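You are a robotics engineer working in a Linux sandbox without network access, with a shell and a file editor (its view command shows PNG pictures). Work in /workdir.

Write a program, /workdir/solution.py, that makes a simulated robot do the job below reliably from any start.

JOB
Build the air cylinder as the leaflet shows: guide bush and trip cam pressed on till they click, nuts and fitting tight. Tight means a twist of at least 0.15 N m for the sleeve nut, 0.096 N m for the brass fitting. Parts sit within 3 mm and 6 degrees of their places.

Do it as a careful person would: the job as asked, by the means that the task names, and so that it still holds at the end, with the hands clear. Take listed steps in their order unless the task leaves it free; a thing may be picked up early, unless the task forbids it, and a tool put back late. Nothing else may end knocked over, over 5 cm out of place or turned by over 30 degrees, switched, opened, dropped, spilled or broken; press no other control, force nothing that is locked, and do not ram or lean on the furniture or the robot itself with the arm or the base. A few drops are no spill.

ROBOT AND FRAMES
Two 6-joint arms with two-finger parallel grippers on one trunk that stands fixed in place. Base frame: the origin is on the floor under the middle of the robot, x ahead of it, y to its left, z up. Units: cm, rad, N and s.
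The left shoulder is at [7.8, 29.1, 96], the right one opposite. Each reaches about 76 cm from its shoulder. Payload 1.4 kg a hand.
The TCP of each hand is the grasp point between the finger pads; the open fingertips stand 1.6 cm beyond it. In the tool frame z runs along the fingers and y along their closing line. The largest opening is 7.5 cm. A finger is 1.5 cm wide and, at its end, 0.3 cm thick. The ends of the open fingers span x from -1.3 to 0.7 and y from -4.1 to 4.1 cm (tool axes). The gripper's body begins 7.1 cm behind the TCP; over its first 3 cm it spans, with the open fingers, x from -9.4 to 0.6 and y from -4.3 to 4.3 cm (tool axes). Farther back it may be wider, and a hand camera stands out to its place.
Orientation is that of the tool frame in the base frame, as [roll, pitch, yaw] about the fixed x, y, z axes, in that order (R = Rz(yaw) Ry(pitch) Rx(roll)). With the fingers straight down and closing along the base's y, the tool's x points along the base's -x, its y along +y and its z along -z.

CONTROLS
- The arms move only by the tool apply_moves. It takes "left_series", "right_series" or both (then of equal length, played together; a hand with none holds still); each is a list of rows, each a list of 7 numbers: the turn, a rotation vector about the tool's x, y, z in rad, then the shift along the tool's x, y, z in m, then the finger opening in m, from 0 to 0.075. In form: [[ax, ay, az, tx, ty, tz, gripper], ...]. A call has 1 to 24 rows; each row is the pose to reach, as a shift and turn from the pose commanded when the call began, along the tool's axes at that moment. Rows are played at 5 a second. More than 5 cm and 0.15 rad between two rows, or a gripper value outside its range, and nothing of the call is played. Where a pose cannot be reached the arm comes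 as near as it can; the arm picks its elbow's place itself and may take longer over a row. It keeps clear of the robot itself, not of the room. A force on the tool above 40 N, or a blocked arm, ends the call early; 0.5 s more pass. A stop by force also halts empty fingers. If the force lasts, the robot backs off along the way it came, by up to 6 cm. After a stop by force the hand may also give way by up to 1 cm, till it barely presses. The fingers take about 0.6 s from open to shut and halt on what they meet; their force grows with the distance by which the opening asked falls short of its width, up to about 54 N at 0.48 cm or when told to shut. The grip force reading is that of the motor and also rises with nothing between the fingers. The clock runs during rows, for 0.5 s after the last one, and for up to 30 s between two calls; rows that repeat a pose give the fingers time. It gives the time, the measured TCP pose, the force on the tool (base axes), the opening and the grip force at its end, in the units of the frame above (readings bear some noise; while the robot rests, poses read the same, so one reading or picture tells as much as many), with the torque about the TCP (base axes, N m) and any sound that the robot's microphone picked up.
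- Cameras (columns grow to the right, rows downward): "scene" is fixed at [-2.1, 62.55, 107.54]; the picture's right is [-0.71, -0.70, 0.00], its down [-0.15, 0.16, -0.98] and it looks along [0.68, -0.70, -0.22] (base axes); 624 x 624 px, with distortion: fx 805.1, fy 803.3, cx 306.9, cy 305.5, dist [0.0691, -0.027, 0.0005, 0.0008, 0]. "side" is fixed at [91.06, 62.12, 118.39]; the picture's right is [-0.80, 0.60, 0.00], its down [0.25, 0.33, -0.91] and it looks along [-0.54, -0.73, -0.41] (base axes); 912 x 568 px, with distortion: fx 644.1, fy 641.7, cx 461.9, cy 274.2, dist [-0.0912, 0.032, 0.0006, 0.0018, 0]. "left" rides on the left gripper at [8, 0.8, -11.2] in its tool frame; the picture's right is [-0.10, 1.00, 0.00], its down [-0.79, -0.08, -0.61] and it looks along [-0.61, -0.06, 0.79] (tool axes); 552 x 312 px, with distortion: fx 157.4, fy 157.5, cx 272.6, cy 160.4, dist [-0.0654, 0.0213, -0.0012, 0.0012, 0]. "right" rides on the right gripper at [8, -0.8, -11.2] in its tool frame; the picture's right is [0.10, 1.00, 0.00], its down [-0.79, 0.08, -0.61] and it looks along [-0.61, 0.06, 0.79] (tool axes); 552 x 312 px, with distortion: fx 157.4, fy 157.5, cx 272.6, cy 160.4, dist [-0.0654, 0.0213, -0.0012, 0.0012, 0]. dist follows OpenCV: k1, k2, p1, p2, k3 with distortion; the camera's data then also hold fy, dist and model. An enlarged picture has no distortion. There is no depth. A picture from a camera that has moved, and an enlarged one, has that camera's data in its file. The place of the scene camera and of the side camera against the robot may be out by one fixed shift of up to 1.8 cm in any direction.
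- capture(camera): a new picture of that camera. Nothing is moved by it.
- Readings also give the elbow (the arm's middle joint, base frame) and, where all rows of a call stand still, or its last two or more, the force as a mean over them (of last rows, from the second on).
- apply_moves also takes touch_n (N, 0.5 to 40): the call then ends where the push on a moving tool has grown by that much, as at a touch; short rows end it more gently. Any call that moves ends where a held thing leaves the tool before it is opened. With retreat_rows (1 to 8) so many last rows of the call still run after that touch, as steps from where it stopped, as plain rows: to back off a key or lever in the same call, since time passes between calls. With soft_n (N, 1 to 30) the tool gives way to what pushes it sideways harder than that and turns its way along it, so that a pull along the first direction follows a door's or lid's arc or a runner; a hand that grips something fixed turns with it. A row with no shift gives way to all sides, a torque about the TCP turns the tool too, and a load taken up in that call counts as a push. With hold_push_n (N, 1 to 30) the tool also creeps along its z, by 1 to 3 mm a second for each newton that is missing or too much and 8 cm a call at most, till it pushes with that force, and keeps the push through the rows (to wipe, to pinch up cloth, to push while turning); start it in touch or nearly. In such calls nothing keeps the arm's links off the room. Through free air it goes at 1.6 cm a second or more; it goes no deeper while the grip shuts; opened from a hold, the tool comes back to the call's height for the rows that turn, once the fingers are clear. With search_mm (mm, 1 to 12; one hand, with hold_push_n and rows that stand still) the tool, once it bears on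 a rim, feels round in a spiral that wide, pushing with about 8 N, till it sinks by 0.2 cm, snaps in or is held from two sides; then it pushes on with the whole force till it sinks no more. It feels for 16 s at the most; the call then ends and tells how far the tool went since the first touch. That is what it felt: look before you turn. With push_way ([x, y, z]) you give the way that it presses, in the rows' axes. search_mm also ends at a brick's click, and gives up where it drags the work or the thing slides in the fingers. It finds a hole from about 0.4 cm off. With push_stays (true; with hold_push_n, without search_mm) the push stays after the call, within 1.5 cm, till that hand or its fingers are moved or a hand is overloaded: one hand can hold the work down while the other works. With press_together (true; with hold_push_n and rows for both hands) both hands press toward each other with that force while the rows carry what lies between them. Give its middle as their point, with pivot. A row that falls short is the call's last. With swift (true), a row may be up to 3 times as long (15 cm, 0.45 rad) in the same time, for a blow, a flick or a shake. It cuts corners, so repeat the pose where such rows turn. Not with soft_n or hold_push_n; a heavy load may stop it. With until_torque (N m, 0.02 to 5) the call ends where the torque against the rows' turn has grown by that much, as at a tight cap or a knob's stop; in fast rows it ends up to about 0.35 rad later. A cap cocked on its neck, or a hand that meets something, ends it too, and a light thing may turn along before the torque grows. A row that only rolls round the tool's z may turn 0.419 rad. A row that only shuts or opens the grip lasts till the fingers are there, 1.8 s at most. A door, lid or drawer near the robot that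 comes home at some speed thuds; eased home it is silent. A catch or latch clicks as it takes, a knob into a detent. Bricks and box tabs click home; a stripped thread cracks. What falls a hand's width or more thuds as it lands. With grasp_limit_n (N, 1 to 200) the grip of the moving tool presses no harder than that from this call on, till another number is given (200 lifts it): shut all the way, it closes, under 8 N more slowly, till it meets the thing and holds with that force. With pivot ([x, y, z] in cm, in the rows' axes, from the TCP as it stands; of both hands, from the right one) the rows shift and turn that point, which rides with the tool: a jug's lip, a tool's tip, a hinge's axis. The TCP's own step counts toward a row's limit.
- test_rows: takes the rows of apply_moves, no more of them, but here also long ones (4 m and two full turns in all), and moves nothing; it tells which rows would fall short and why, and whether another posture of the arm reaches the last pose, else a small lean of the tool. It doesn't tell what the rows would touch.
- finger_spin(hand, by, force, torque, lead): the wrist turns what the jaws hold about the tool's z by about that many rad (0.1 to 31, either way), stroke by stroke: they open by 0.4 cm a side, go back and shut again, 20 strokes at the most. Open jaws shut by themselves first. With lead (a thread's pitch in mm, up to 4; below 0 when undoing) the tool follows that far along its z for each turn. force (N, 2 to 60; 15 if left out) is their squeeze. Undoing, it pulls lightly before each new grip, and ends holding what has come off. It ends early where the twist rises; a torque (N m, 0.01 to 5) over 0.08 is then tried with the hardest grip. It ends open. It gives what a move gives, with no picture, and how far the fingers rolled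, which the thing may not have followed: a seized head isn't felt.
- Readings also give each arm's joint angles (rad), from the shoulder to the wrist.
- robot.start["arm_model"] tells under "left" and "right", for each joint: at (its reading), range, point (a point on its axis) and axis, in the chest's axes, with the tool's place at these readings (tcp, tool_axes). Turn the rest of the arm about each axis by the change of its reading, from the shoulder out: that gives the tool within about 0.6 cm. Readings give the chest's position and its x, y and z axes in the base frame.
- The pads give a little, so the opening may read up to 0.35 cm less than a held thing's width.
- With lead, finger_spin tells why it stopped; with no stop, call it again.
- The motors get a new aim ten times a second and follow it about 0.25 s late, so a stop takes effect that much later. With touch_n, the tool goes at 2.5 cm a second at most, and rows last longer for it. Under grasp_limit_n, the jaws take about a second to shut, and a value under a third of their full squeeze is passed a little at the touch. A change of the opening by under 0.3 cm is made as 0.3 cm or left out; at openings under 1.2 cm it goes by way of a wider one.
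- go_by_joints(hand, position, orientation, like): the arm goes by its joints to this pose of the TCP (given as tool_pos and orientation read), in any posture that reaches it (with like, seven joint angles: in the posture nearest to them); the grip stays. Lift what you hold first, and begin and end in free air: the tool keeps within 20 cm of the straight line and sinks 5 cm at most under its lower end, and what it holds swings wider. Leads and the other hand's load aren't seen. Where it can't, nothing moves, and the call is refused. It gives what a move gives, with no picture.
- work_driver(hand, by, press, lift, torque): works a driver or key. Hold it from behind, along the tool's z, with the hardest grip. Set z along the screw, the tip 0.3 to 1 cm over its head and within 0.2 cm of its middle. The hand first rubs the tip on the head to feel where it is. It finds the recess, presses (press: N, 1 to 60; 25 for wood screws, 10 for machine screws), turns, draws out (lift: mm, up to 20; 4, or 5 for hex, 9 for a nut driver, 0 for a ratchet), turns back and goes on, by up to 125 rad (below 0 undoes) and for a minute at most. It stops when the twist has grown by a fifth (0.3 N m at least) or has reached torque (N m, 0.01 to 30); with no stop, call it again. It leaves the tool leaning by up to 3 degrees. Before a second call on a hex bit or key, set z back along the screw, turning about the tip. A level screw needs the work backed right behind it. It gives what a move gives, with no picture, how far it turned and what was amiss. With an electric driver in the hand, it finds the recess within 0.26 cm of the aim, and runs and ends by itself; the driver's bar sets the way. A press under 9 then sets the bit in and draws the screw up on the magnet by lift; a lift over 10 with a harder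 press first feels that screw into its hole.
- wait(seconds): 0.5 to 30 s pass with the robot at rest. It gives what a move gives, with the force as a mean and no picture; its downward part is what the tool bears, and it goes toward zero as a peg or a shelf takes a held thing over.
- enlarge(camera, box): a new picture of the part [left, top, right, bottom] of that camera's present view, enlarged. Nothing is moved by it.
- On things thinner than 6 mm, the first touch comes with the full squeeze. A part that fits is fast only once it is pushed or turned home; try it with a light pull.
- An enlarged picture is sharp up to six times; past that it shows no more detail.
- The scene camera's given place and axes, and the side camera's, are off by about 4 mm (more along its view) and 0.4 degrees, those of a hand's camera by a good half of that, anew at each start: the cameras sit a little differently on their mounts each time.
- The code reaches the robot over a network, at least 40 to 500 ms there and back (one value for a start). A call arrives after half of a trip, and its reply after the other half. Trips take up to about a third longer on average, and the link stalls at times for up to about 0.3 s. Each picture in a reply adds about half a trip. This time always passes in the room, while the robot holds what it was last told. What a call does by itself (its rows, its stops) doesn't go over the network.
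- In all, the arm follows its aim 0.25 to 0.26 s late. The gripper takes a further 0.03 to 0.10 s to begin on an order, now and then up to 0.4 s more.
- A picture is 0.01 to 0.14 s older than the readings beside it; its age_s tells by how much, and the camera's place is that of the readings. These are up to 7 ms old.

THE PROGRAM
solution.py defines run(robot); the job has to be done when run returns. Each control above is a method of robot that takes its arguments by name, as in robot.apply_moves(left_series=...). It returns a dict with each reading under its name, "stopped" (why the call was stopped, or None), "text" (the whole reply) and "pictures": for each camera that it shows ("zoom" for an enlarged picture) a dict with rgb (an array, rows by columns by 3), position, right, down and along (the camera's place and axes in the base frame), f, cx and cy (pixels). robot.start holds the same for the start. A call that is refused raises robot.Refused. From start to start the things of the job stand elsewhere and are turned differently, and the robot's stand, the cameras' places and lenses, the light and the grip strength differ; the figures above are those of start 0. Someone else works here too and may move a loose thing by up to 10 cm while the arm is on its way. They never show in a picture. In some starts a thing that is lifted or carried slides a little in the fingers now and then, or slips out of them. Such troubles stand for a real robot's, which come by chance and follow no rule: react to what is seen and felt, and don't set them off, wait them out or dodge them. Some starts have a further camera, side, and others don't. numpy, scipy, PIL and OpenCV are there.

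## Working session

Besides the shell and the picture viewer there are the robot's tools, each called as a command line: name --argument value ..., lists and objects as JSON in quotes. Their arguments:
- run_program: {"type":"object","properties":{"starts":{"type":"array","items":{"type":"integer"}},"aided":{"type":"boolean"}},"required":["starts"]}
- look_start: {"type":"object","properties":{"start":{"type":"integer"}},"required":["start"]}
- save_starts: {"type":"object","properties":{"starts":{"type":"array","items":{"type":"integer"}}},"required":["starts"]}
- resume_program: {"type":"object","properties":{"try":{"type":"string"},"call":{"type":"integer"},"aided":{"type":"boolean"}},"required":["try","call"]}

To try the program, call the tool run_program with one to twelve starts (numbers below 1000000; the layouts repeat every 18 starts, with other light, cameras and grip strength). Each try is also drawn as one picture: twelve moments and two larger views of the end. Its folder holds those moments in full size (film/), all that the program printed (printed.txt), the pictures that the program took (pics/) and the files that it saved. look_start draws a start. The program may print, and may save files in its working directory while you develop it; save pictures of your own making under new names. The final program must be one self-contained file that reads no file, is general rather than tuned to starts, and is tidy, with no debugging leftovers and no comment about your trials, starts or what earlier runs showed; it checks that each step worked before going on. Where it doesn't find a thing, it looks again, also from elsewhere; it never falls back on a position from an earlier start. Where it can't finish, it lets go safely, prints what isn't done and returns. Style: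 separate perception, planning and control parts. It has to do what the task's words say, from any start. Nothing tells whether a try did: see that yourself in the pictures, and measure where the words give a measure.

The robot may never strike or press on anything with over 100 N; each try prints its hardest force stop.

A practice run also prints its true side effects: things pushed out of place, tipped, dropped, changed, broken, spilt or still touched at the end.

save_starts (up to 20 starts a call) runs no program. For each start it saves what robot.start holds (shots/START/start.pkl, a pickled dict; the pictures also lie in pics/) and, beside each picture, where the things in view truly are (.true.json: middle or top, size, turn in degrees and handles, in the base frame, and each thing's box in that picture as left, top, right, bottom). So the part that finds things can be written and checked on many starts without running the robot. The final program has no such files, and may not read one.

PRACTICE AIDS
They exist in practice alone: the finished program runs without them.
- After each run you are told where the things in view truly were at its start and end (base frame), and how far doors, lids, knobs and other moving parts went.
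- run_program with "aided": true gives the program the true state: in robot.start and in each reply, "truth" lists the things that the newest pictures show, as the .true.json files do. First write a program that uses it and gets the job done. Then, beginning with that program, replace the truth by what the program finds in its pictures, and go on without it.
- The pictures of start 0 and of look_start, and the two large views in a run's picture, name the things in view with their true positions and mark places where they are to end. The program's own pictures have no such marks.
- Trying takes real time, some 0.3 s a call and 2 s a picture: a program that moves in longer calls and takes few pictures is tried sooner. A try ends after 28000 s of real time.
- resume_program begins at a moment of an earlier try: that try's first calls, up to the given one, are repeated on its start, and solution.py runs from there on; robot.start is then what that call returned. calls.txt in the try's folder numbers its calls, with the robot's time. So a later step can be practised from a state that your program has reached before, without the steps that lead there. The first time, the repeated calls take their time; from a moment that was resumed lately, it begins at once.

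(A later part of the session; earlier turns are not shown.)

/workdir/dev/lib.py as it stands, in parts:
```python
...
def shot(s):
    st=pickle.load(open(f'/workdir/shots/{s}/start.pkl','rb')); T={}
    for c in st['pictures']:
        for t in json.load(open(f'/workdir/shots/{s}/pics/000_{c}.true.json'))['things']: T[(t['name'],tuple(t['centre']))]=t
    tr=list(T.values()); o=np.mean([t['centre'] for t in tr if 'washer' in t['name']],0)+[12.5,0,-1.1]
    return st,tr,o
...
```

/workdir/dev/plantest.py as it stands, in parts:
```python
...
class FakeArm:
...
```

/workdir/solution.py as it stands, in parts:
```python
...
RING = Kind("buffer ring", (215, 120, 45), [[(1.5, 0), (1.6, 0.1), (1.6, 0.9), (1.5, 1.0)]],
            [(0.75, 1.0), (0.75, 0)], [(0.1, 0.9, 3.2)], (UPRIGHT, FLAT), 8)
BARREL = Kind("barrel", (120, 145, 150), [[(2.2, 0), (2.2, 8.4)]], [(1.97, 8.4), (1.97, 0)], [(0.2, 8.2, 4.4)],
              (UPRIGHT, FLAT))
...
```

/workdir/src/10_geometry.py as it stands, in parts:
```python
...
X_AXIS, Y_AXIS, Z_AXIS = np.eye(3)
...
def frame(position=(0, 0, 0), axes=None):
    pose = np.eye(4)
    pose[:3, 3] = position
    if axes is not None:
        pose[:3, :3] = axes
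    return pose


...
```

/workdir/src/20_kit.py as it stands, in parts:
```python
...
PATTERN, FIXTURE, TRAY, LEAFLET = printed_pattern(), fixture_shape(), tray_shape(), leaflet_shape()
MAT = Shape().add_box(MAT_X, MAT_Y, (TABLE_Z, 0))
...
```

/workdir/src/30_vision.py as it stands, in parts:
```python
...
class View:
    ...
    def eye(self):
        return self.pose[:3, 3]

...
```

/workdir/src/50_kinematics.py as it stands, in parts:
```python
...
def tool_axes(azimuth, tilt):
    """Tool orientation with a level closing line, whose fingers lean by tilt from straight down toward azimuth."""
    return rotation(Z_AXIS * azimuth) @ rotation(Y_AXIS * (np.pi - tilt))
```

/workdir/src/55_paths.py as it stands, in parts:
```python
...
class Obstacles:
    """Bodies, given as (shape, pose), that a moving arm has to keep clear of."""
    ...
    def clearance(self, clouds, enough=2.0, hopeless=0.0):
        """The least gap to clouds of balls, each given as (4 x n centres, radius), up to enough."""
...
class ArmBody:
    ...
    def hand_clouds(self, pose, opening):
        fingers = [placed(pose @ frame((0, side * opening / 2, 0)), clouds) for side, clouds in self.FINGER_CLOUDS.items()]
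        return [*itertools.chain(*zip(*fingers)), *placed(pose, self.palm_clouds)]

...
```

```bash
cd /workdir && cat > /tmp/g.py <<'E'
exec(open('dev/plantest.py').read().split('def job')[0])
st,tr,o=shot(10); arm=FakeArm(st,'left',o); room=Obstacles([(FIXTURE,np.eye(4))]); fl=Obstacles([(MAT,np.eye(4))])
def table(kind,foot,leans,drops,level,pad,play=.3):
    print(kind.name,'rows lean, cols drop',drops,'| mat')
    for lean in leans:
        row=[]
        for d in drops:
            best=(-9,0)
            for sp in range(-45,50,5):
                ax=tool_axes(np.radians(sp),np.radians(lean)); T=frame(Z_AXIS*(foot+d+level)-ax@pad,ax)
                g=min(min(room.clearance(c,1,-.5),fl.clearance(c,1,-.5)) for c in [arm.body.hand_clouds(T,kind.width+2*p) for p in (0,play)])
                best=max(best,(round(g,2),-abs(sp)))
            row.append('%5.2f@%2d'%(best[0],-best[1]) if best[0]>-.1 else '    .   ')
        ax=tool_axes(0,np.radians(lean)); T=frame(Z_AXIS*level-ax@pad+[-5,0,0],ax)
        print('%4d'%lean,*row,'| %.2f'%fl.clearance(arm.body.hand_clouds(T,kind.width),1,-9))
table(RING,3.3,[-70,-60,-50,-45,-40,-36,-32,-28,-20,0,20,45,50,55,60,65,70,75,80,90],[0,.5,1,1.5,2,3,4,5,6,7],.85,np.array([-.05,0,1.15]))
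table(BARREL,3.3,[-50,-30,-10,0,10,15,20,25,30,40,50,60,70,90],[0,.5,1,1.5,2,2.5,3],8.3,np.array([-.05,0,1.15]))
E
python /tmp/g.py
```

```text
buffer ring rows lean, cols drop [0, 0.5, 1, 1.5, 2, 3, 4, 5, 6, 7] | mat
 -70     .        .        .        .        .     0.10@25  0.29@30  0.52@45  0.52@45  0.52@45 | -2.18
 -60     .        .    -0.00@25  0.10@25  0.24@30  0.49@45  0.49@45  0.49@45  0.49@45  0.49@45 | -0.60
 -50     .     0.07@45  0.45@45  0.45@45  0.45@45  0.45@45  0.45@45  0.45@45  0.45@45  0.45@45 | -0.58
 -45     .     0.15@30  0.42@45  0.42@45  0.42@45  0.42@45  0.42@45  0.42@45  0.42@45  0.42@45 | -0.58
 -40     .     0.17@35  0.43@45  0.43@45  0.43@45  0.43@45  0.43@45  0.43@45  0.43@45  0.43@45 | -0.59
 -36     .     0.19@35  0.34@45  0.34@45  0.34@45  0.34@45  0.34@45  0.42@45  0.42@45  0.42@45 | 0.15
 -32     .     0.05@40  0.05@40  0.05@40  0.05@40  0.05@40  0.15@40  0.38@45  0.38@45  0.38@45 | 0.22
 -28     .    -0.00@40 -0.00@40 -0.00@40 -0.00@40 -0.00@40  0.23@40  0.32@45  0.32@45  0.32@45 | 0.24
 -20     .     0.04@45  0.04@45  0.10@45  0.12@45  0.12@45  0.14@45  0.20@45  0.20@45  0.20@45 | 0.29
   0     .        .        .        .        .        .        .        .        .        .    | 0.40
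  20     .        .        .        .        .        .        .        .        .        .    | 0.24
  45     .        .        .        .        .        .        .        .        .     0.10@45 | 0.15
  50     .        .        .        .        .        .        .        .    -0.02@45  0.18@45 | 0.15
  55     .        .        .        .    -0.07@45  0.05@45  0.05@45  0.05@45  0.09@45  0.19@45 | -0.37
  60     .     0.16@40  0.16@40  0.16@40  0.30@45  0.30@45  0.30@45  0.30@45  0.30@45  0.30@45 | -0.62
  65     .     0.16@45  0.33@45  0.41@45  0.41@45  0.41@45  0.41@45  0.41@45  0.41@45  0.41@45 | -0.62
  70     .        .        .     0.14@40  0.44@45  0.44@45  0.44@45  0.44@45  0.44@45  0.44@45 | -0.51
  75     .        .        .        .        .     0.26@40  0.47@45  0.47@45  0.47@45  0.47@45 | -0.48
  80     .        .        .        .        .        .    -0.07@20  0.51@45  0.52@45  0.52@45 | -0.70
  90     .        .        .        .        .        .        .        .        .     0.45@40 | -0.57
barrel rows lean, cols drop [0, 0.5, 1, 1.5, 2, 2.5, 3] | mat
 -50 -0.07@45 -0.07@45 -0.07@45 -0.07@45 -0.07@45 -0.07@45  0.01@45 | 1.00
 -30     .        .        .        .        .        .    -0.00@45 | 1.00
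 -10     .        .        .        .        .     0.10@ 0  0.47@ 0 | 1.00
   0     .        .        .        .     0.08@ 0  0.42@ 0  0.73@ 0 | 1.00
  10     .        .    -0.06@ 0  0.16@ 0  0.44@ 0  0.69@ 0  0.93@ 0 | 1.00
  15     .    -0.06@ 0  0.16@ 0  0.37@ 0  0.57@ 0  0.76@ 0  0.98@ 0 | 1.00
  20  0.02@ 0  0.15@ 0  0.35@ 0  0.51@ 0  0.69@ 0  0.86@ 0  1.00@ 0 | 1.00
  25     .     0.15@ 0  0.39@ 0  0.56@ 0  0.75@ 0  0.97@ 0  1.00@ 0 | 1.00
  30     .    -0.04@ 0  0.15@ 0  0.37@ 0  0.64@ 0  0.86@ 0  1.00@ 0 | 1.00
  40     .        .        .    -0.00@ 0  0.30@ 0  0.62@ 0  0.94@ 0 | 1.00
  50     .        .        .        .    -0.05@ 0  0.30@ 0  0.68@ 0 | 1.00
  60     .        .        .        .        .     0.00@ 0  0.36@ 0 | 1.00
  70     .        .        .        .    -0.08@45 -0.05@45  0.09@ 0 | 1.00
  90 -0.04@45 -0.04@45 -0.04@45 -0.04@45 -0.04@45 -0.04@45 -0.03@45 | -0.72
```

```bash
cd /workdir && wc -l src/*.py dev/*.py && cat src/00_head.py src/10_geometry.py src/20_kit.py
```

```text
    17 src/00_head.py
   234 src/10_geometry.py
    65 src/20_kit.py
    73 src/25_parts.py
    40 src/27_hand.py
    26 src/28_job.py
   256 src/30_vision.py
    31 src/35_fitting.py
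   196 src/37_finding.py
    23 src/38_room.py
   156 src/50_kinematics.py
   130 src/55_paths.py
    41 src/58_viewpoints.py
   206 src/60_grasps.py
   117 src/70_arm.py
   119 src/75_eyes.py
    70 dev/calib.py
    31 dev/dimfit.py
    18 dev/e1.py
    23 dev/e2.py
    26 dev/e3.py
    40 dev/e4.py
    37 dev/e5.py
    25 dev/e6.py
    33 dev/explib.py
    15 dev/findtest.py
    46 dev/lib.py
    15 dev/note.py
    22 dev/ortho.py
    22 dev/plantest.py
    40 dev/roomfit.py
    19 dev/truthfit.py
  2212 total
"""Builds the tie-rod air cylinder of the leaflet.

Lengths are in cm and angles in rad. Unless a name says otherwise, poses are 4 x 4 matrices in
the kit frame: its origin is on the mat under the cylinder's axis, z points up, and the air
port lies toward -y.
"""
import copy
import functools
import itertools

import cv2
import numpy as np
from scipy.ndimage import gaussian_filter1d
from scipy.sparse.csgraph import dijkstra
from scipy.spatial import ConvexHull
from scipy.spatial.transform import Rotation


# =============================================================================================
# Geometry
# =============================================================================================

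X_AXIS, Y_AXIS, Z_AXIS = np.eye(3)


def norm(v):
    return float(np.sqrt(np.dot(v, v)))


def unit(v):
    v = np.asarray(v, float)
    return v / (np.linalg.norm(v, axis=-1, keepdims=True) + 1e-12)


def cross_matrix(v):
    return np.array([[0, -v[2], v[1]], [v[2], 0, -v[0]], [-v[1], v[0], 0]])


def cross(a, b):
    return cross_matrix(a) @ b


def rotation(vector):
    """Rotation matrix of a rotation vector."""
    return cv2.Rodrigues(np.asarray(vector, float))[0]


def rotation_vector(matrix):
    return Rotation.from_matrix(matrix).as_rotvec()


def angle_between(a, b):
    return float(np.arctan2(norm(cross(a, b)), np.dot(a, b)))


def swing(a, b):
    """The least rotation that takes direction a to direction b."""
    axis = cross(a, b)
    if norm(axis) < 1e-9:
        axis = cross(a, X_AXIS if abs(a[0]) < 0.9 else Y_AXIS)
    return rotation(unit(axis) * angle_between(a, b))


def heading(azimuth):
    return np.array([np.cos(azimuth), np.sin(azimuth), 0.0])


def frame(position=(0, 0, 0), axes=None):
    pose = np.eye(4)
    pose[:3, 3] = position
    if axes is not None:
        pose[:3, :3] = axes
    return pose


def inverse(pose):
    return frame(-pose[:3, :3].T @ pose[:3, 3], pose[:3, :3].T)


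def transform(pose, points):
    return np.asarray(points, float) @ pose[:3, :3].T + pose[:3, 3]


def shifted(pose, shift):
    return frame(pose[:3, 3] + shift, pose[:3, :3])


def turned(pose, matrix, about):
    return frame(about + matrix @ (pose[:3, 3] - about), matrix @ pose[:3, :3])


def moved(pose, motion):
    """A pose after a shift (motion[:3]) and a turn about its own origin (motion[3:])."""
    return frame(pose[:3, 3] + motion[:3], rotation(motion[3:]) @ pose[:3, :3])


def difference(pose, origin):
    """The motion that takes origin to pose."""
    return np.r_[pose[:3, 3] - origin[:3, 3], rotation_vector(pose[:3, :3] @ origin[:3, :3].T)]


def line_of_poses(start, goal, step, turn_step):
    """Poses from start (left out) to goal, at most step and turn_step apart."""
    motion = difference(goal, start)
    count = max(1, int(np.ceil(max(norm(motion[:3]) / step, norm(motion[3:]) / turn_step))))
    return [moved(start, motion * i / count) for i in range(1, count + 1)]


def circle_points(radius, count):
    angles = (np.arange(count) + 0.5) * 2 * np.pi / count
    return radius * np.stack([np.cos(angles), np.sin(angles), np.zeros(count)], 1)


def cloud(points):
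    """Points as columns of four numbers, for fast tests against planes."""
    return np.c_[points, np.ones(len(points))].T.astype(np.float32)


def placed(pose, clouds):
    return [(pose.astype(np.float32) @ centres, radius) for centres, radius in clouds]


class Hull:
    """A convex solid."""

    def __init__(self, corners):
        hull = ConvexHull(corners)
        self.corners = hull.points[hull.vertices]
        self.triangles = hull.points[hull.simplices]
        planes = hull.equations[np.unique(hull.equations.round(4) + 0.0, axis=0, return_index=True)[1]]
        self.normals, self.offsets = planes[:, :3], planes[:, 3]
        self.centre = (self.corners.min(0) + self.corners.max(0)) / 2
        self.radius = float(np.linalg.norm(self.corners - self.centre, axis=1).max())

    def distance(self, points):
        """Signed distance of points: exact over the faces, a little short round the edges."""
        return (points @ self.normals.T + self.offsets).max(-1)

    def hides(self, points, eye, slack):
        """Which points the solid, shrunk by slack, hides from the eye."""
        at_eye = self.normals @ eye + self.offsets + slack
        nearness = -(self.normals / np.where(np.abs(at_eye) < 1e-9, 1e-9, at_eye)[:, None]) @ (points - eye).T
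        return nearness[at_eye > 0].min(0, initial=np.inf) > nearness[at_eye <= 0].max(0, initial=1.0)


class Shape:
    """A rigid body made of convex solids, with the edges that a camera sees on it."""

    def __init__(self):
        self.hulls, self.rims, self.walls, self.lines = [], [], [], []
        self.balls = np.zeros((0, 4))

    def add_hull(self, corners):
        hull = Hull(np.array(corners, float))
        self.hulls.append(hull)
        self.balls = np.vstack([self.balls, [*hull.centre, hull.radius]])
        return self

    def add_box(self, xs, ys, zs, edges=True, bevel=0.0):
        """A box; bevel cuts its top edges."""
        def square(z, inset):
            (x0, x1), (y0, y1) = (xs[0] + inset, xs[1] - inset), (ys[0] + inset, ys[1] - inset)
            return [(x0, y0, z), (x1, y0, z), (x1, y1, z), (x0, y1, z)]
        levels = [square(zs[0], 0), square(zs[1] - bevel, 0)] + ([square(zs[1], bevel)] if bevel else [])
        self.add_hull(sum(levels, []))
        if edges:
            self.lines += [(level[i], level[i - 1]) for level in levels for i in range(4)]
            self.lines += list(zip(levels[0], levels[1]))
        return self

    def add_round(self, profile, at=(0, 0), edges=True, sides=16):
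        """A convex solid of revolution about z, from (radius, height) pairs going upward."""
        self.add_hull(np.vstack([circle_points(r, sides) + [*at, z] for r, z in profile]))
        if edges:
            self.add_rims(profile, at)
            self.walls += [(*at, *low, *high) for low, high in zip(profile, profile[1:])
                           if high[1] - low[1] > 0.25]
        return self

    def add_limb(self, start, end, radius):
        """A rod with blunt ends."""
        ball = radius * unit([way for way in itertools.product((-1, 0, 1), repeat=3) if np.count_nonzero(way) % 2])
        return self.add_hull(np.vstack([start + 1.1 * ball, end + 1.1 * ball]))

    def add_rims(self, rims, at=(0, 0)):
        self.rims += [(*at, r, z) for r, z in rims]
        return self

    def edge_points(self, eye, spacing):
        """Points and tangents along the edges and along the outline seen from the eye."""
        points, tangents = [np.zeros((0, 3))], [np.zeros((0, 3))]
        for x, y, r, z in self.rims:
            ring = circle_points(1.0, max(12, int(2 * np.pi * r / spacing)))
            points.append(ring * r + [x, y, z])
            tangents.append(ring[:, [1, 0, 2]] * [-1, 1, 0])
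        lines = list(self.lines)
        for x, y, r0, z0, r1, z1 in self.walls:
            way = eye - [x, y, z0]
            cosine = (r0 + (r1 - r0) / (z1 - z0) * way[2]) / (np.hypot(way[0], way[1]) + 1e-9)
            if abs(cosine) < 1:
                for side in (-1, 1):
                    out = heading(np.arctan2(way[1], way[0]) + side * np.arccos(cosine))
                    lines.append((out * r0 + [x, y, z0], out * r1 + [x, y, z1]))
        for a, b in lines:
            a, way = np.asarray(a, float), np.subtract(b, a, dtype=float)
            count = max(2, int(norm(way) / spacing))
            points.append(a + way * ((np.arange(count) + 0.5) / count)[:, None])
            tangents.append(np.tile(unit(way), (count, 1)))
        return np.vstack(points), np.vstack(tangents)

    def skin(self, spacing):
        """Points spread over the surface, with those that stand out farthest among them."""
        points = []
        for a, b, c in np.vstack([hull.triangles for hull in self.hulls]):
            count = int(2 * max(norm(b - a), norm(c - a)) / spacing) + 1
            u, v = np.triu_indices(count + 1)
            points.append(a + np.outer(u, b - a) / count + np.outer(count - v, c - a) / count)
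        points = np.vstack(points)
        points = points[np.argsort(-np.linalg.norm(points - points.mean(0), axis=1))]
        return points[np.unique(np.floor(points / spacing + 0.31), axis=0, return_index=True)[1]]

    def distance(self, points):
        return np.min([hull.distance(points) for hull in self.hulls], 0)

    def hulls_between(self, eye, centre, radius):
        """The solids that may stand between the eye and a ball."""
        ways, line = self.balls[:, :3] - eye, centre - eye
        gaps = ways - np.clip(ways @ line / (line @ line + 1e-9), 0, 1)[:, None] * line
        return [self.hulls[i] for i in np.flatnonzero((gaps * gaps).sum(1) < (self.balls[:, 3] + radius) ** 2)]


def hidden_by(bodies, points, eye, slack=0.012):
    """Which points any of the bodies, given as (shape, pose) and shrunk by slack, hides from the eye."""
    hidden = np.zeros(len(points), bool)
    if not len(points):
        return hidden
    low, high = points.min(0), points.max(0)
    centre, radius = (low + high) / 2, norm(high - low) / 2 + abs(slack)
    for shape, pose in bodies:
        axes, origin = pose[:3, :3], pose[:3, 3]
        own_eye = (eye - origin) @ axes
        hulls = shape.hulls_between(own_eye, (centre - origin) @ axes, radius)
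        if hulls:
            own = (points - origin) @ axes
            rays = unit(own - own_eye)
            for hull in hulls:
                way = hull.centre - own_eye
                near = np.flatnonzero((way @ way - (rays @ way) ** 2 < (hull.radius + abs(slack)) ** 2) & ~hidden)
                if len(near):
                    hidden[near] = hull.hides(own[near], own_eye, slack)
    return hidden

# =============================================================================================
# The kit: dimensions of the mat, the fixture and the parts
# =============================================================================================

MAT_X, MAT_Y, TABLE_Z, TABLE_FRONT = (-20.0, 13.0), (-28.0, 28.0), -0.8, -23.8
WASHER_PEGS = [(-12.5, y) for y in (7.8, 2.6, -2.6, -7.8)]
BUSH_HOLDER, FITTING_HOLDER = (-13.5, 22.5), (1.5, -15.0)
PRINTED_CIRCLES = ([(7, 22.5, 2.145), (5, 15, 1.475), (-2.5, 22.5, 2.47), (*BUSH_HOLDER, 1.42),
                    (-14, 15, 1.872), (*FITTING_HOLDER, 1.365), (1.5, -22, 1.475)]
                   + [(x, y, 1.365) for x in (-6.5, -13.5) for y in (-15, -22)]
                   + [(x, y, 1.075) for x, y in WASHER_PEGS])
PRINTED_SQUARE, PRINT_Z, PRINT_WIDTH = (-5.0, 15.0, 3.172), 0.02, 0.11
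TIE_RODS = [(x, y) for x in (2.2, -2.2) for y in (2.2, -2.2)]
PLATE, TIE_ROD_TOP, BLOCK_TOP, RECESS_FLOOR = (4.7, 9.1, 1.42), 14.7, 3.8, 3.3
PORT, PORT_TOP = (0.0, -6.4), 3.14


def printed_pattern():
    pattern = Shape()
    pattern.rims = [(x, y, r, PRINT_Z) for x, y, r in PRINTED_CIRCLES]
    x, y, half = PRINTED_SQUARE
    corners = [(x + a * half, y + b * half, PRINT_Z) for a, b in ((-1, -1), (1, -1), (1, 1), (-1, 1))]
    pattern.lines = [(corners[i], corners[i - 1]) for i in range(4)]
    return pattern


def fixture_shape():
    """The base with its tie rods, and the pegs and holders that stand on the mat."""
    shape = Shape().add_box((-4.7, 4.7), (-9.1, 9.1), (0, 1.42), edges=False)
    shape.add_box((-2.9, 2.9), (-2.9, 2.9), (1.42, BLOCK_TOP), bevel=0.1).add_rims([(2.39, BLOCK_TOP)])
    shape.add_box((-1.4, 1.4), (-7.8, -2.9), (1.42, PORT_TOP)).add_rims([(0.56, PORT_TOP)], PORT)
    for at in TIE_RODS:
        shape.add_round([(0.29, BLOCK_TOP), (0.29, TIE_ROD_TOP - 0.14), (0.17, TIE_ROD_TOP)], at, sides=10)
    for x, y in itertools.product((-1, 1), repeat=2):
        shape.add_box(sorted((3.4 * x, 5.7 * x)), sorted((7.9 * y, 10.1 * y)), (0, 1.0), edges=False)
    for at in WASHER_PEGS:
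        shape.add_round([(0.56, 0), (0.56, 0.9)], at, sides=10)
        shape.add_round([(0.29, 0.9), (0.29, 1.55)], at, edges=False, sides=6)
    shape.add_round([(1.15, 0), (1.15, 1.0)], BUSH_HOLDER)
    shape.add_round([(1.05, 0), (1.05, 0.75)], FITTING_HOLDER)
    return shape


def tray_shape():
    """The tray with its heap of cloths; the origin is at the middle of the wall that faces the mat."""
    tray = Shape().add_box((-22.6, 22.6), (0, 30), (TABLE_Z, 5.2), edges=False)
    tray.add_hull([(x, y, 5.2) for x in (-22, 22) for y in (2.5, 29)] + [(x, y, 15) for x in (-18, 18) for y in (10, 25)])
    tray.lines = [((-20, y, 5.2), (20, y, 5.2)) for y in (0, 30)] + [((x, 3, 5.2), (x, 27, 5.2)) for x in (-22.6, 22.6)]
    return tray


def leaflet_shape():
    """The leaflet on its stand; the origin is at the middle of its lower edge."""
    corners = [(0, -21, -0.5), (0, 21, -0.5), (14.5, 21, 25.7), (14.5, -21, 25.7)]
    leaflet = Shape().add_hull(corners + [(x, y, TABLE_Z) for x in (0, 17) for y in (-21, 21)])
    leaflet.lines = [(corners[i], corners[i - 1]) for i in range(4)]
    return leaflet


PATTERN, FIXTURE, TRAY, LEAFLET = printed_pattern(), fixture_shape(), tray_shape(), leaflet_shape()
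MAT = Shape().add_box(MAT_X, MAT_Y, (TABLE_Z, 0))
TABLE = Shape().add_box((TABLE_FRONT, 45), (-65, 68), (-4, TABLE_Z), edges=False)
SHIRTS = Shape().add_box((-22, 15), (-61, -30), (TABLE_Z, 3.6), edges=False)
TRUNK = Shape().add_box((-7, 16.3), (-43, 43), (79.4, 85.7)).add_box((-6, 5), (-5, 5), (85.7, 170), edges=False)
```

```bash
cd /workdir && cat src/25_parts.py src/27_hand.py src/28_job.py
```

```text
GREY = np.array([0.38, 0.19, 0.42])


class Kind:
    """One sort of part, as it sits in the cylinder: z points up and the origin is at half its height.

    tint holds the ranges of its colour, as tint_of gives it. solids are profiles of (radius, height
    over the foot), and rims are further circles to be seen on it. band (low, high, width) is where
    it is gripped, with a force of squeeze. rests are the tilts from upright at which it lies still
    on a flat top. A reversible part fits either way up.
    """

    SPINS = np.radians(np.arange(0, 360, 15))

    def __init__(self, name, tint, solids, rims, band, rests, squeeze, reversible=False, plate=None, slender=False, clarity=0.55):
        self.name, self.tint, self.rests = name, np.array(tint, np.float32), rests
        self.squeeze, self.reversible, self.round, self.clarity = squeeze, reversible, plate is None, clarity
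        self.grey = bool(((self.tint[:, 0] < GREY) & (GREY < self.tint[:, 1] + 0.1)).all())
        self.height = solids[-1][-1][1]
        half = self.height / 2
        self.band, self.width = (band[0] - half, band[1] - half), band[2]
        self.spins = self.SPINS if self.round else self.SPINS[::6]
        self.shape = Shape().add_rims([(r, z - half) for r, z in rims])
        for profile in solids:
            self.shape.add_round([(r, z - half) for r, z in profile])
        if plate:
            self.shape.add_box((-self.width / 2, self.width / 2), (-self.width / 2, self.width / 2),
                               (-half, plate - half), bevel=0.1)
            for at in TIE_RODS:
                self.shape.add_rims([(0.41, plate - half), (0.35, -half)], at)
        self.corners = np.vstack([hull.corners for hull in self.shape.hulls])
        self.radius = float(np.linalg.norm(self.corners, axis=1).max())
        self.clouds = [(cloud(self.shape.skin(0.35)), 0.0)]
        self.heart, self.bulk = np.zeros(3), self.shape
        if slender:
            self.heart, self.bulk = Z_AXIS * (0.6 - half), Shape()
            for profile in solids[:2]:
                self.bulk.add_round([(r, z - 0.6) for r, z in profile])
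        probes = np.random.default_rng(0).uniform(-1, 1, (6000, 3)) * (np.abs(self.corners).max(0) + 1.2)
        depth = self.bulk.distance(probes)
        self.core = probes[depth < -0.1][:60] + self.heart
        self.shell = probes[(depth > 0.5) & (depth < 1.1)][:60] + self.heart

    def standing(self, x, y, foot):
        return frame((x, y, foot + self.height / 2))


UPRIGHT, FLAT, INVERTED = 0.0, np.pi / 2, np.pi
ANY, BRASS = (-9, 9), ((0.15, 0.75), (-9, -0.3), (-9, 9))
RING = Kind("buffer ring", ((0.74, 1.4), (-1.6, -0.3), ANY), [[(1.5, 0), (1.6, 0.1), (1.6, 0.9), (1.5, 1.0)]],
            [(0.75, 1.0), (0.75, 0)], (0.1, 0.9, 3.2), (UPRIGHT,), 8, reversible=True)
BARREL = Kind("barrel", ((0.08, 0.33), (0.11, 0.28), (-0.45, 0.45)), [[(2.2, 0), (2.2, 8.4)]],
              [(1.97, 8.4), (1.97, 0)], (0.1, 8.3, 4.4), (UPRIGHT, FLAT), 15, reversible=True, clarity=0.41)
PISTON = Kind("piston", ((0.08, 0.44), (0.11, 0.26), ANY),
              [[(1.85, 0), (1.85, 0.3), (1.85, 0.9), (1.85, 1.2)], [(0.825, 1.2), (0.825, 1.7)],
               [(0.58, 1.7), (0.58, 12.22), (0.4, 12.4)]], [], (4.0, 12.2, 1.16), (UPRIGHT, FLAT + 0.115), 30,
              slender=True)
SPRING = Kind("spring", ((0.6, 9), (-0.15, 0.3), ANY), [[(1.2, 0), (1.2, 5.9)]], [], (0.1, 5.8, 2.4),
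              (UPRIGHT, FLAT), 10, reversible=True, clarity=0.48)
CAP = Kind("front cap", ((-0.5, 0.1), (0.45, 1.0), ANY), [[(1.3, 2.0), (1.3, 3.2)]], [(0.93, 3.2), (0.83, 0)],
           (0, 1.9, 5.8), (UPRIGHT, FLAT), 25, plate=2.0)
BUSH = Kind("guide bush", BRASS, [[(0.78, 0), (0.78, 1.0)], [(1.15, 1.0), (1.15, 1.9)]], [(0.65, 1.9), (0.65, 0)],
            (1.0, 1.9, 2.3), (UPRIGHT, FLAT, INVERTED), 20)
WASHER = Kind("washer", ((0.3, 0.45), (0.12, 0.24), (0.4, 9)), [[(0.8, 0), (0.8, 0.4)]], [(0.36, 0.4), (0.36, 0)],
              (0, 0.4, 1.6), (UPRIGHT,), 15, reversible=True)
NUT = Kind("sleeve nut", ((0.13, 0.46), (0.05, 0.28), (-9, -0.3)), [[(0.7, 0), (0.7, 1.8)], [(1.1, 1.8), (1.1, 3.0)]],
           [(0.43, 0), (0.33, 3.0)], (1.8, 3.0, 2.2), (UPRIGHT, FLAT, INVERTED), 20)
CAM = Kind("trip cam", ((0.44, 0.66), (-9, -0.55), (-0.3, 9)), [[(1.2, 0), (1.2, 1.6), (0.7, 2.4)]], [(0.75, 0)],
           (0, 1.6, 2.4), (UPRIGHT, FLAT), 20)
FITTING = Kind("brass fitting", BRASS, [[(0.45, 0), (0.45, 0.7)], [(0.9, 0.7), (0.9, 2.3)], [(0.75, 2.3), (0.75, 3.0)],
                                        [(0.7, 3.0), (0.7, 3.3)]], [], (0.7, 2.3, 1.8), (UPRIGHT, FLAT, INVERTED), 20)


# The hand in its tool frame. A finger's section is (z, back x, front x, inner y, outer y), with y
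# counted outward from the pad.
FINGER_SECTIONS = [(1.6, -0.6, 0.49, 0.0, 0.29), (0.0, -2.03, 0.5, 0.01, 0.57), (-1.12, -3.04, 0.5, 0.09, 0.77),
                   (-2.3, -4.09, 0.5, 0.15, 1.26), (-3.7, -5.9, 0.55, 0.22, 2.0), (-4.9, -9.3, 0.6, 0.28, 2.65),
                   (-6.7, -9.3, 0.6, 0.3, 2.7)]
FINGERTIP, FULL_OPENING = 1.6, 7.5


def finger_shape(side):
    """A finger, with the edges that make its outline for the hand's own camera."""
    finger = Shape()
    levels = [[(back, side * inner, z), (front, side * outer, z), (front, side * inner, z), (back, side * outer, z)]
              for z, back, front, inner, outer in FINGER_SECTIONS]
    for low, high in zip(levels, levels[1:]):
        finger.add_hull(low + high)
    finger.lines = [(low[i], high[i]) for low, high in zip(levels[:3], levels[1:]) for i in (0, 1)]
    finger.lines += [(levels[0][2], levels[0][0]), (levels[0][2], levels[0][1])]
    return finger


def palm_shape():
    palm = Shape().add_box((-9.4, 0.6), (-4.3, 4.3), (-8.4, -6.2), edges=False)
    palm.add_box((-9.3, -7.0), (-1.5, 1.5), (-10.8, -8.4), edges=False)
    return palm.add_round([(2.9, -19.2), (2.9, -8.4)], (-4.4, 0), edges=False, sides=10)


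def camera_arm_shape(offset):
    """The hand's camera on its stalk, offset along the closing line."""
    stalk = Shape().add_box((-1.5, 7.5), sorted((-0.5 * offset, 1.7 * offset)), (-12.9, -11.7), edges=False)
    return stalk.add_hull([(x, offset + y, z) for y in (-1.3, 1.3)
                           for x, z in ((8.1, -13.8), (10.3, -12.2), (9.1, -10.4), (7.0, -11.9))])


FINGERS, PALM = {side: finger_shape(side) for side in (-1, 1)}, palm_shape()


def finger_bodies(pose, opening):
    return [(finger, pose @ frame((0, side * opening / 2, 0))) for side, finger in FINGERS.items()]


class Place:
    """Where a part belongs in the cylinder.

    foot is the height of its lower end there, and mouth that at which it meets what guides it. It may
    be let go up to drop above its place. fastening is None, "click" or the twist (N m) to screw it to.
    """

    def __init__(self, kind, at, foot, mouth, drop=0.0, fastening=None):
        self.kind, self.pose, self.depth = kind, kind.standing(*at, foot), mouth - foot
        self.drop, self.fastening = drop, fastening


AXIS = (0.0, 0.0)
CAP_TOP, PISTON_TOP = 13.2, 16.7
PLACES = [Place(RING, AXIS, RECESS_FLOOR, BLOCK_TOP, drop=3.6),
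          Place(BARREL, AXIS, RECESS_FLOOR, BLOCK_TOP, drop=0.9),
          Place(PISTON, AXIS, 4.3, 11.7),
          Place(SPRING, AXIS, 5.5, PISTON_TOP, drop=3.6),
          Place(CAP, AXIS, 11.2, PISTON_TOP, drop=0.3),
          Place(BUSH, AXIS, 13.4, PISTON_TOP, fastening="click"),
          *[Place(WASHER, at, CAP_TOP, TIE_ROD_TOP, drop=0.6) for at in TIE_RODS],
          *[Place(NUT, at, CAP_TOP + 0.4, TIE_ROD_TOP, fastening=0.15) for at in TIE_RODS],
          Place(CAM, AXIS, 15.5, PISTON_TOP, fastening="click"),
          Place(FITTING, PORT, PORT_TOP - 0.7, PORT_TOP, fastening=0.096)]
```

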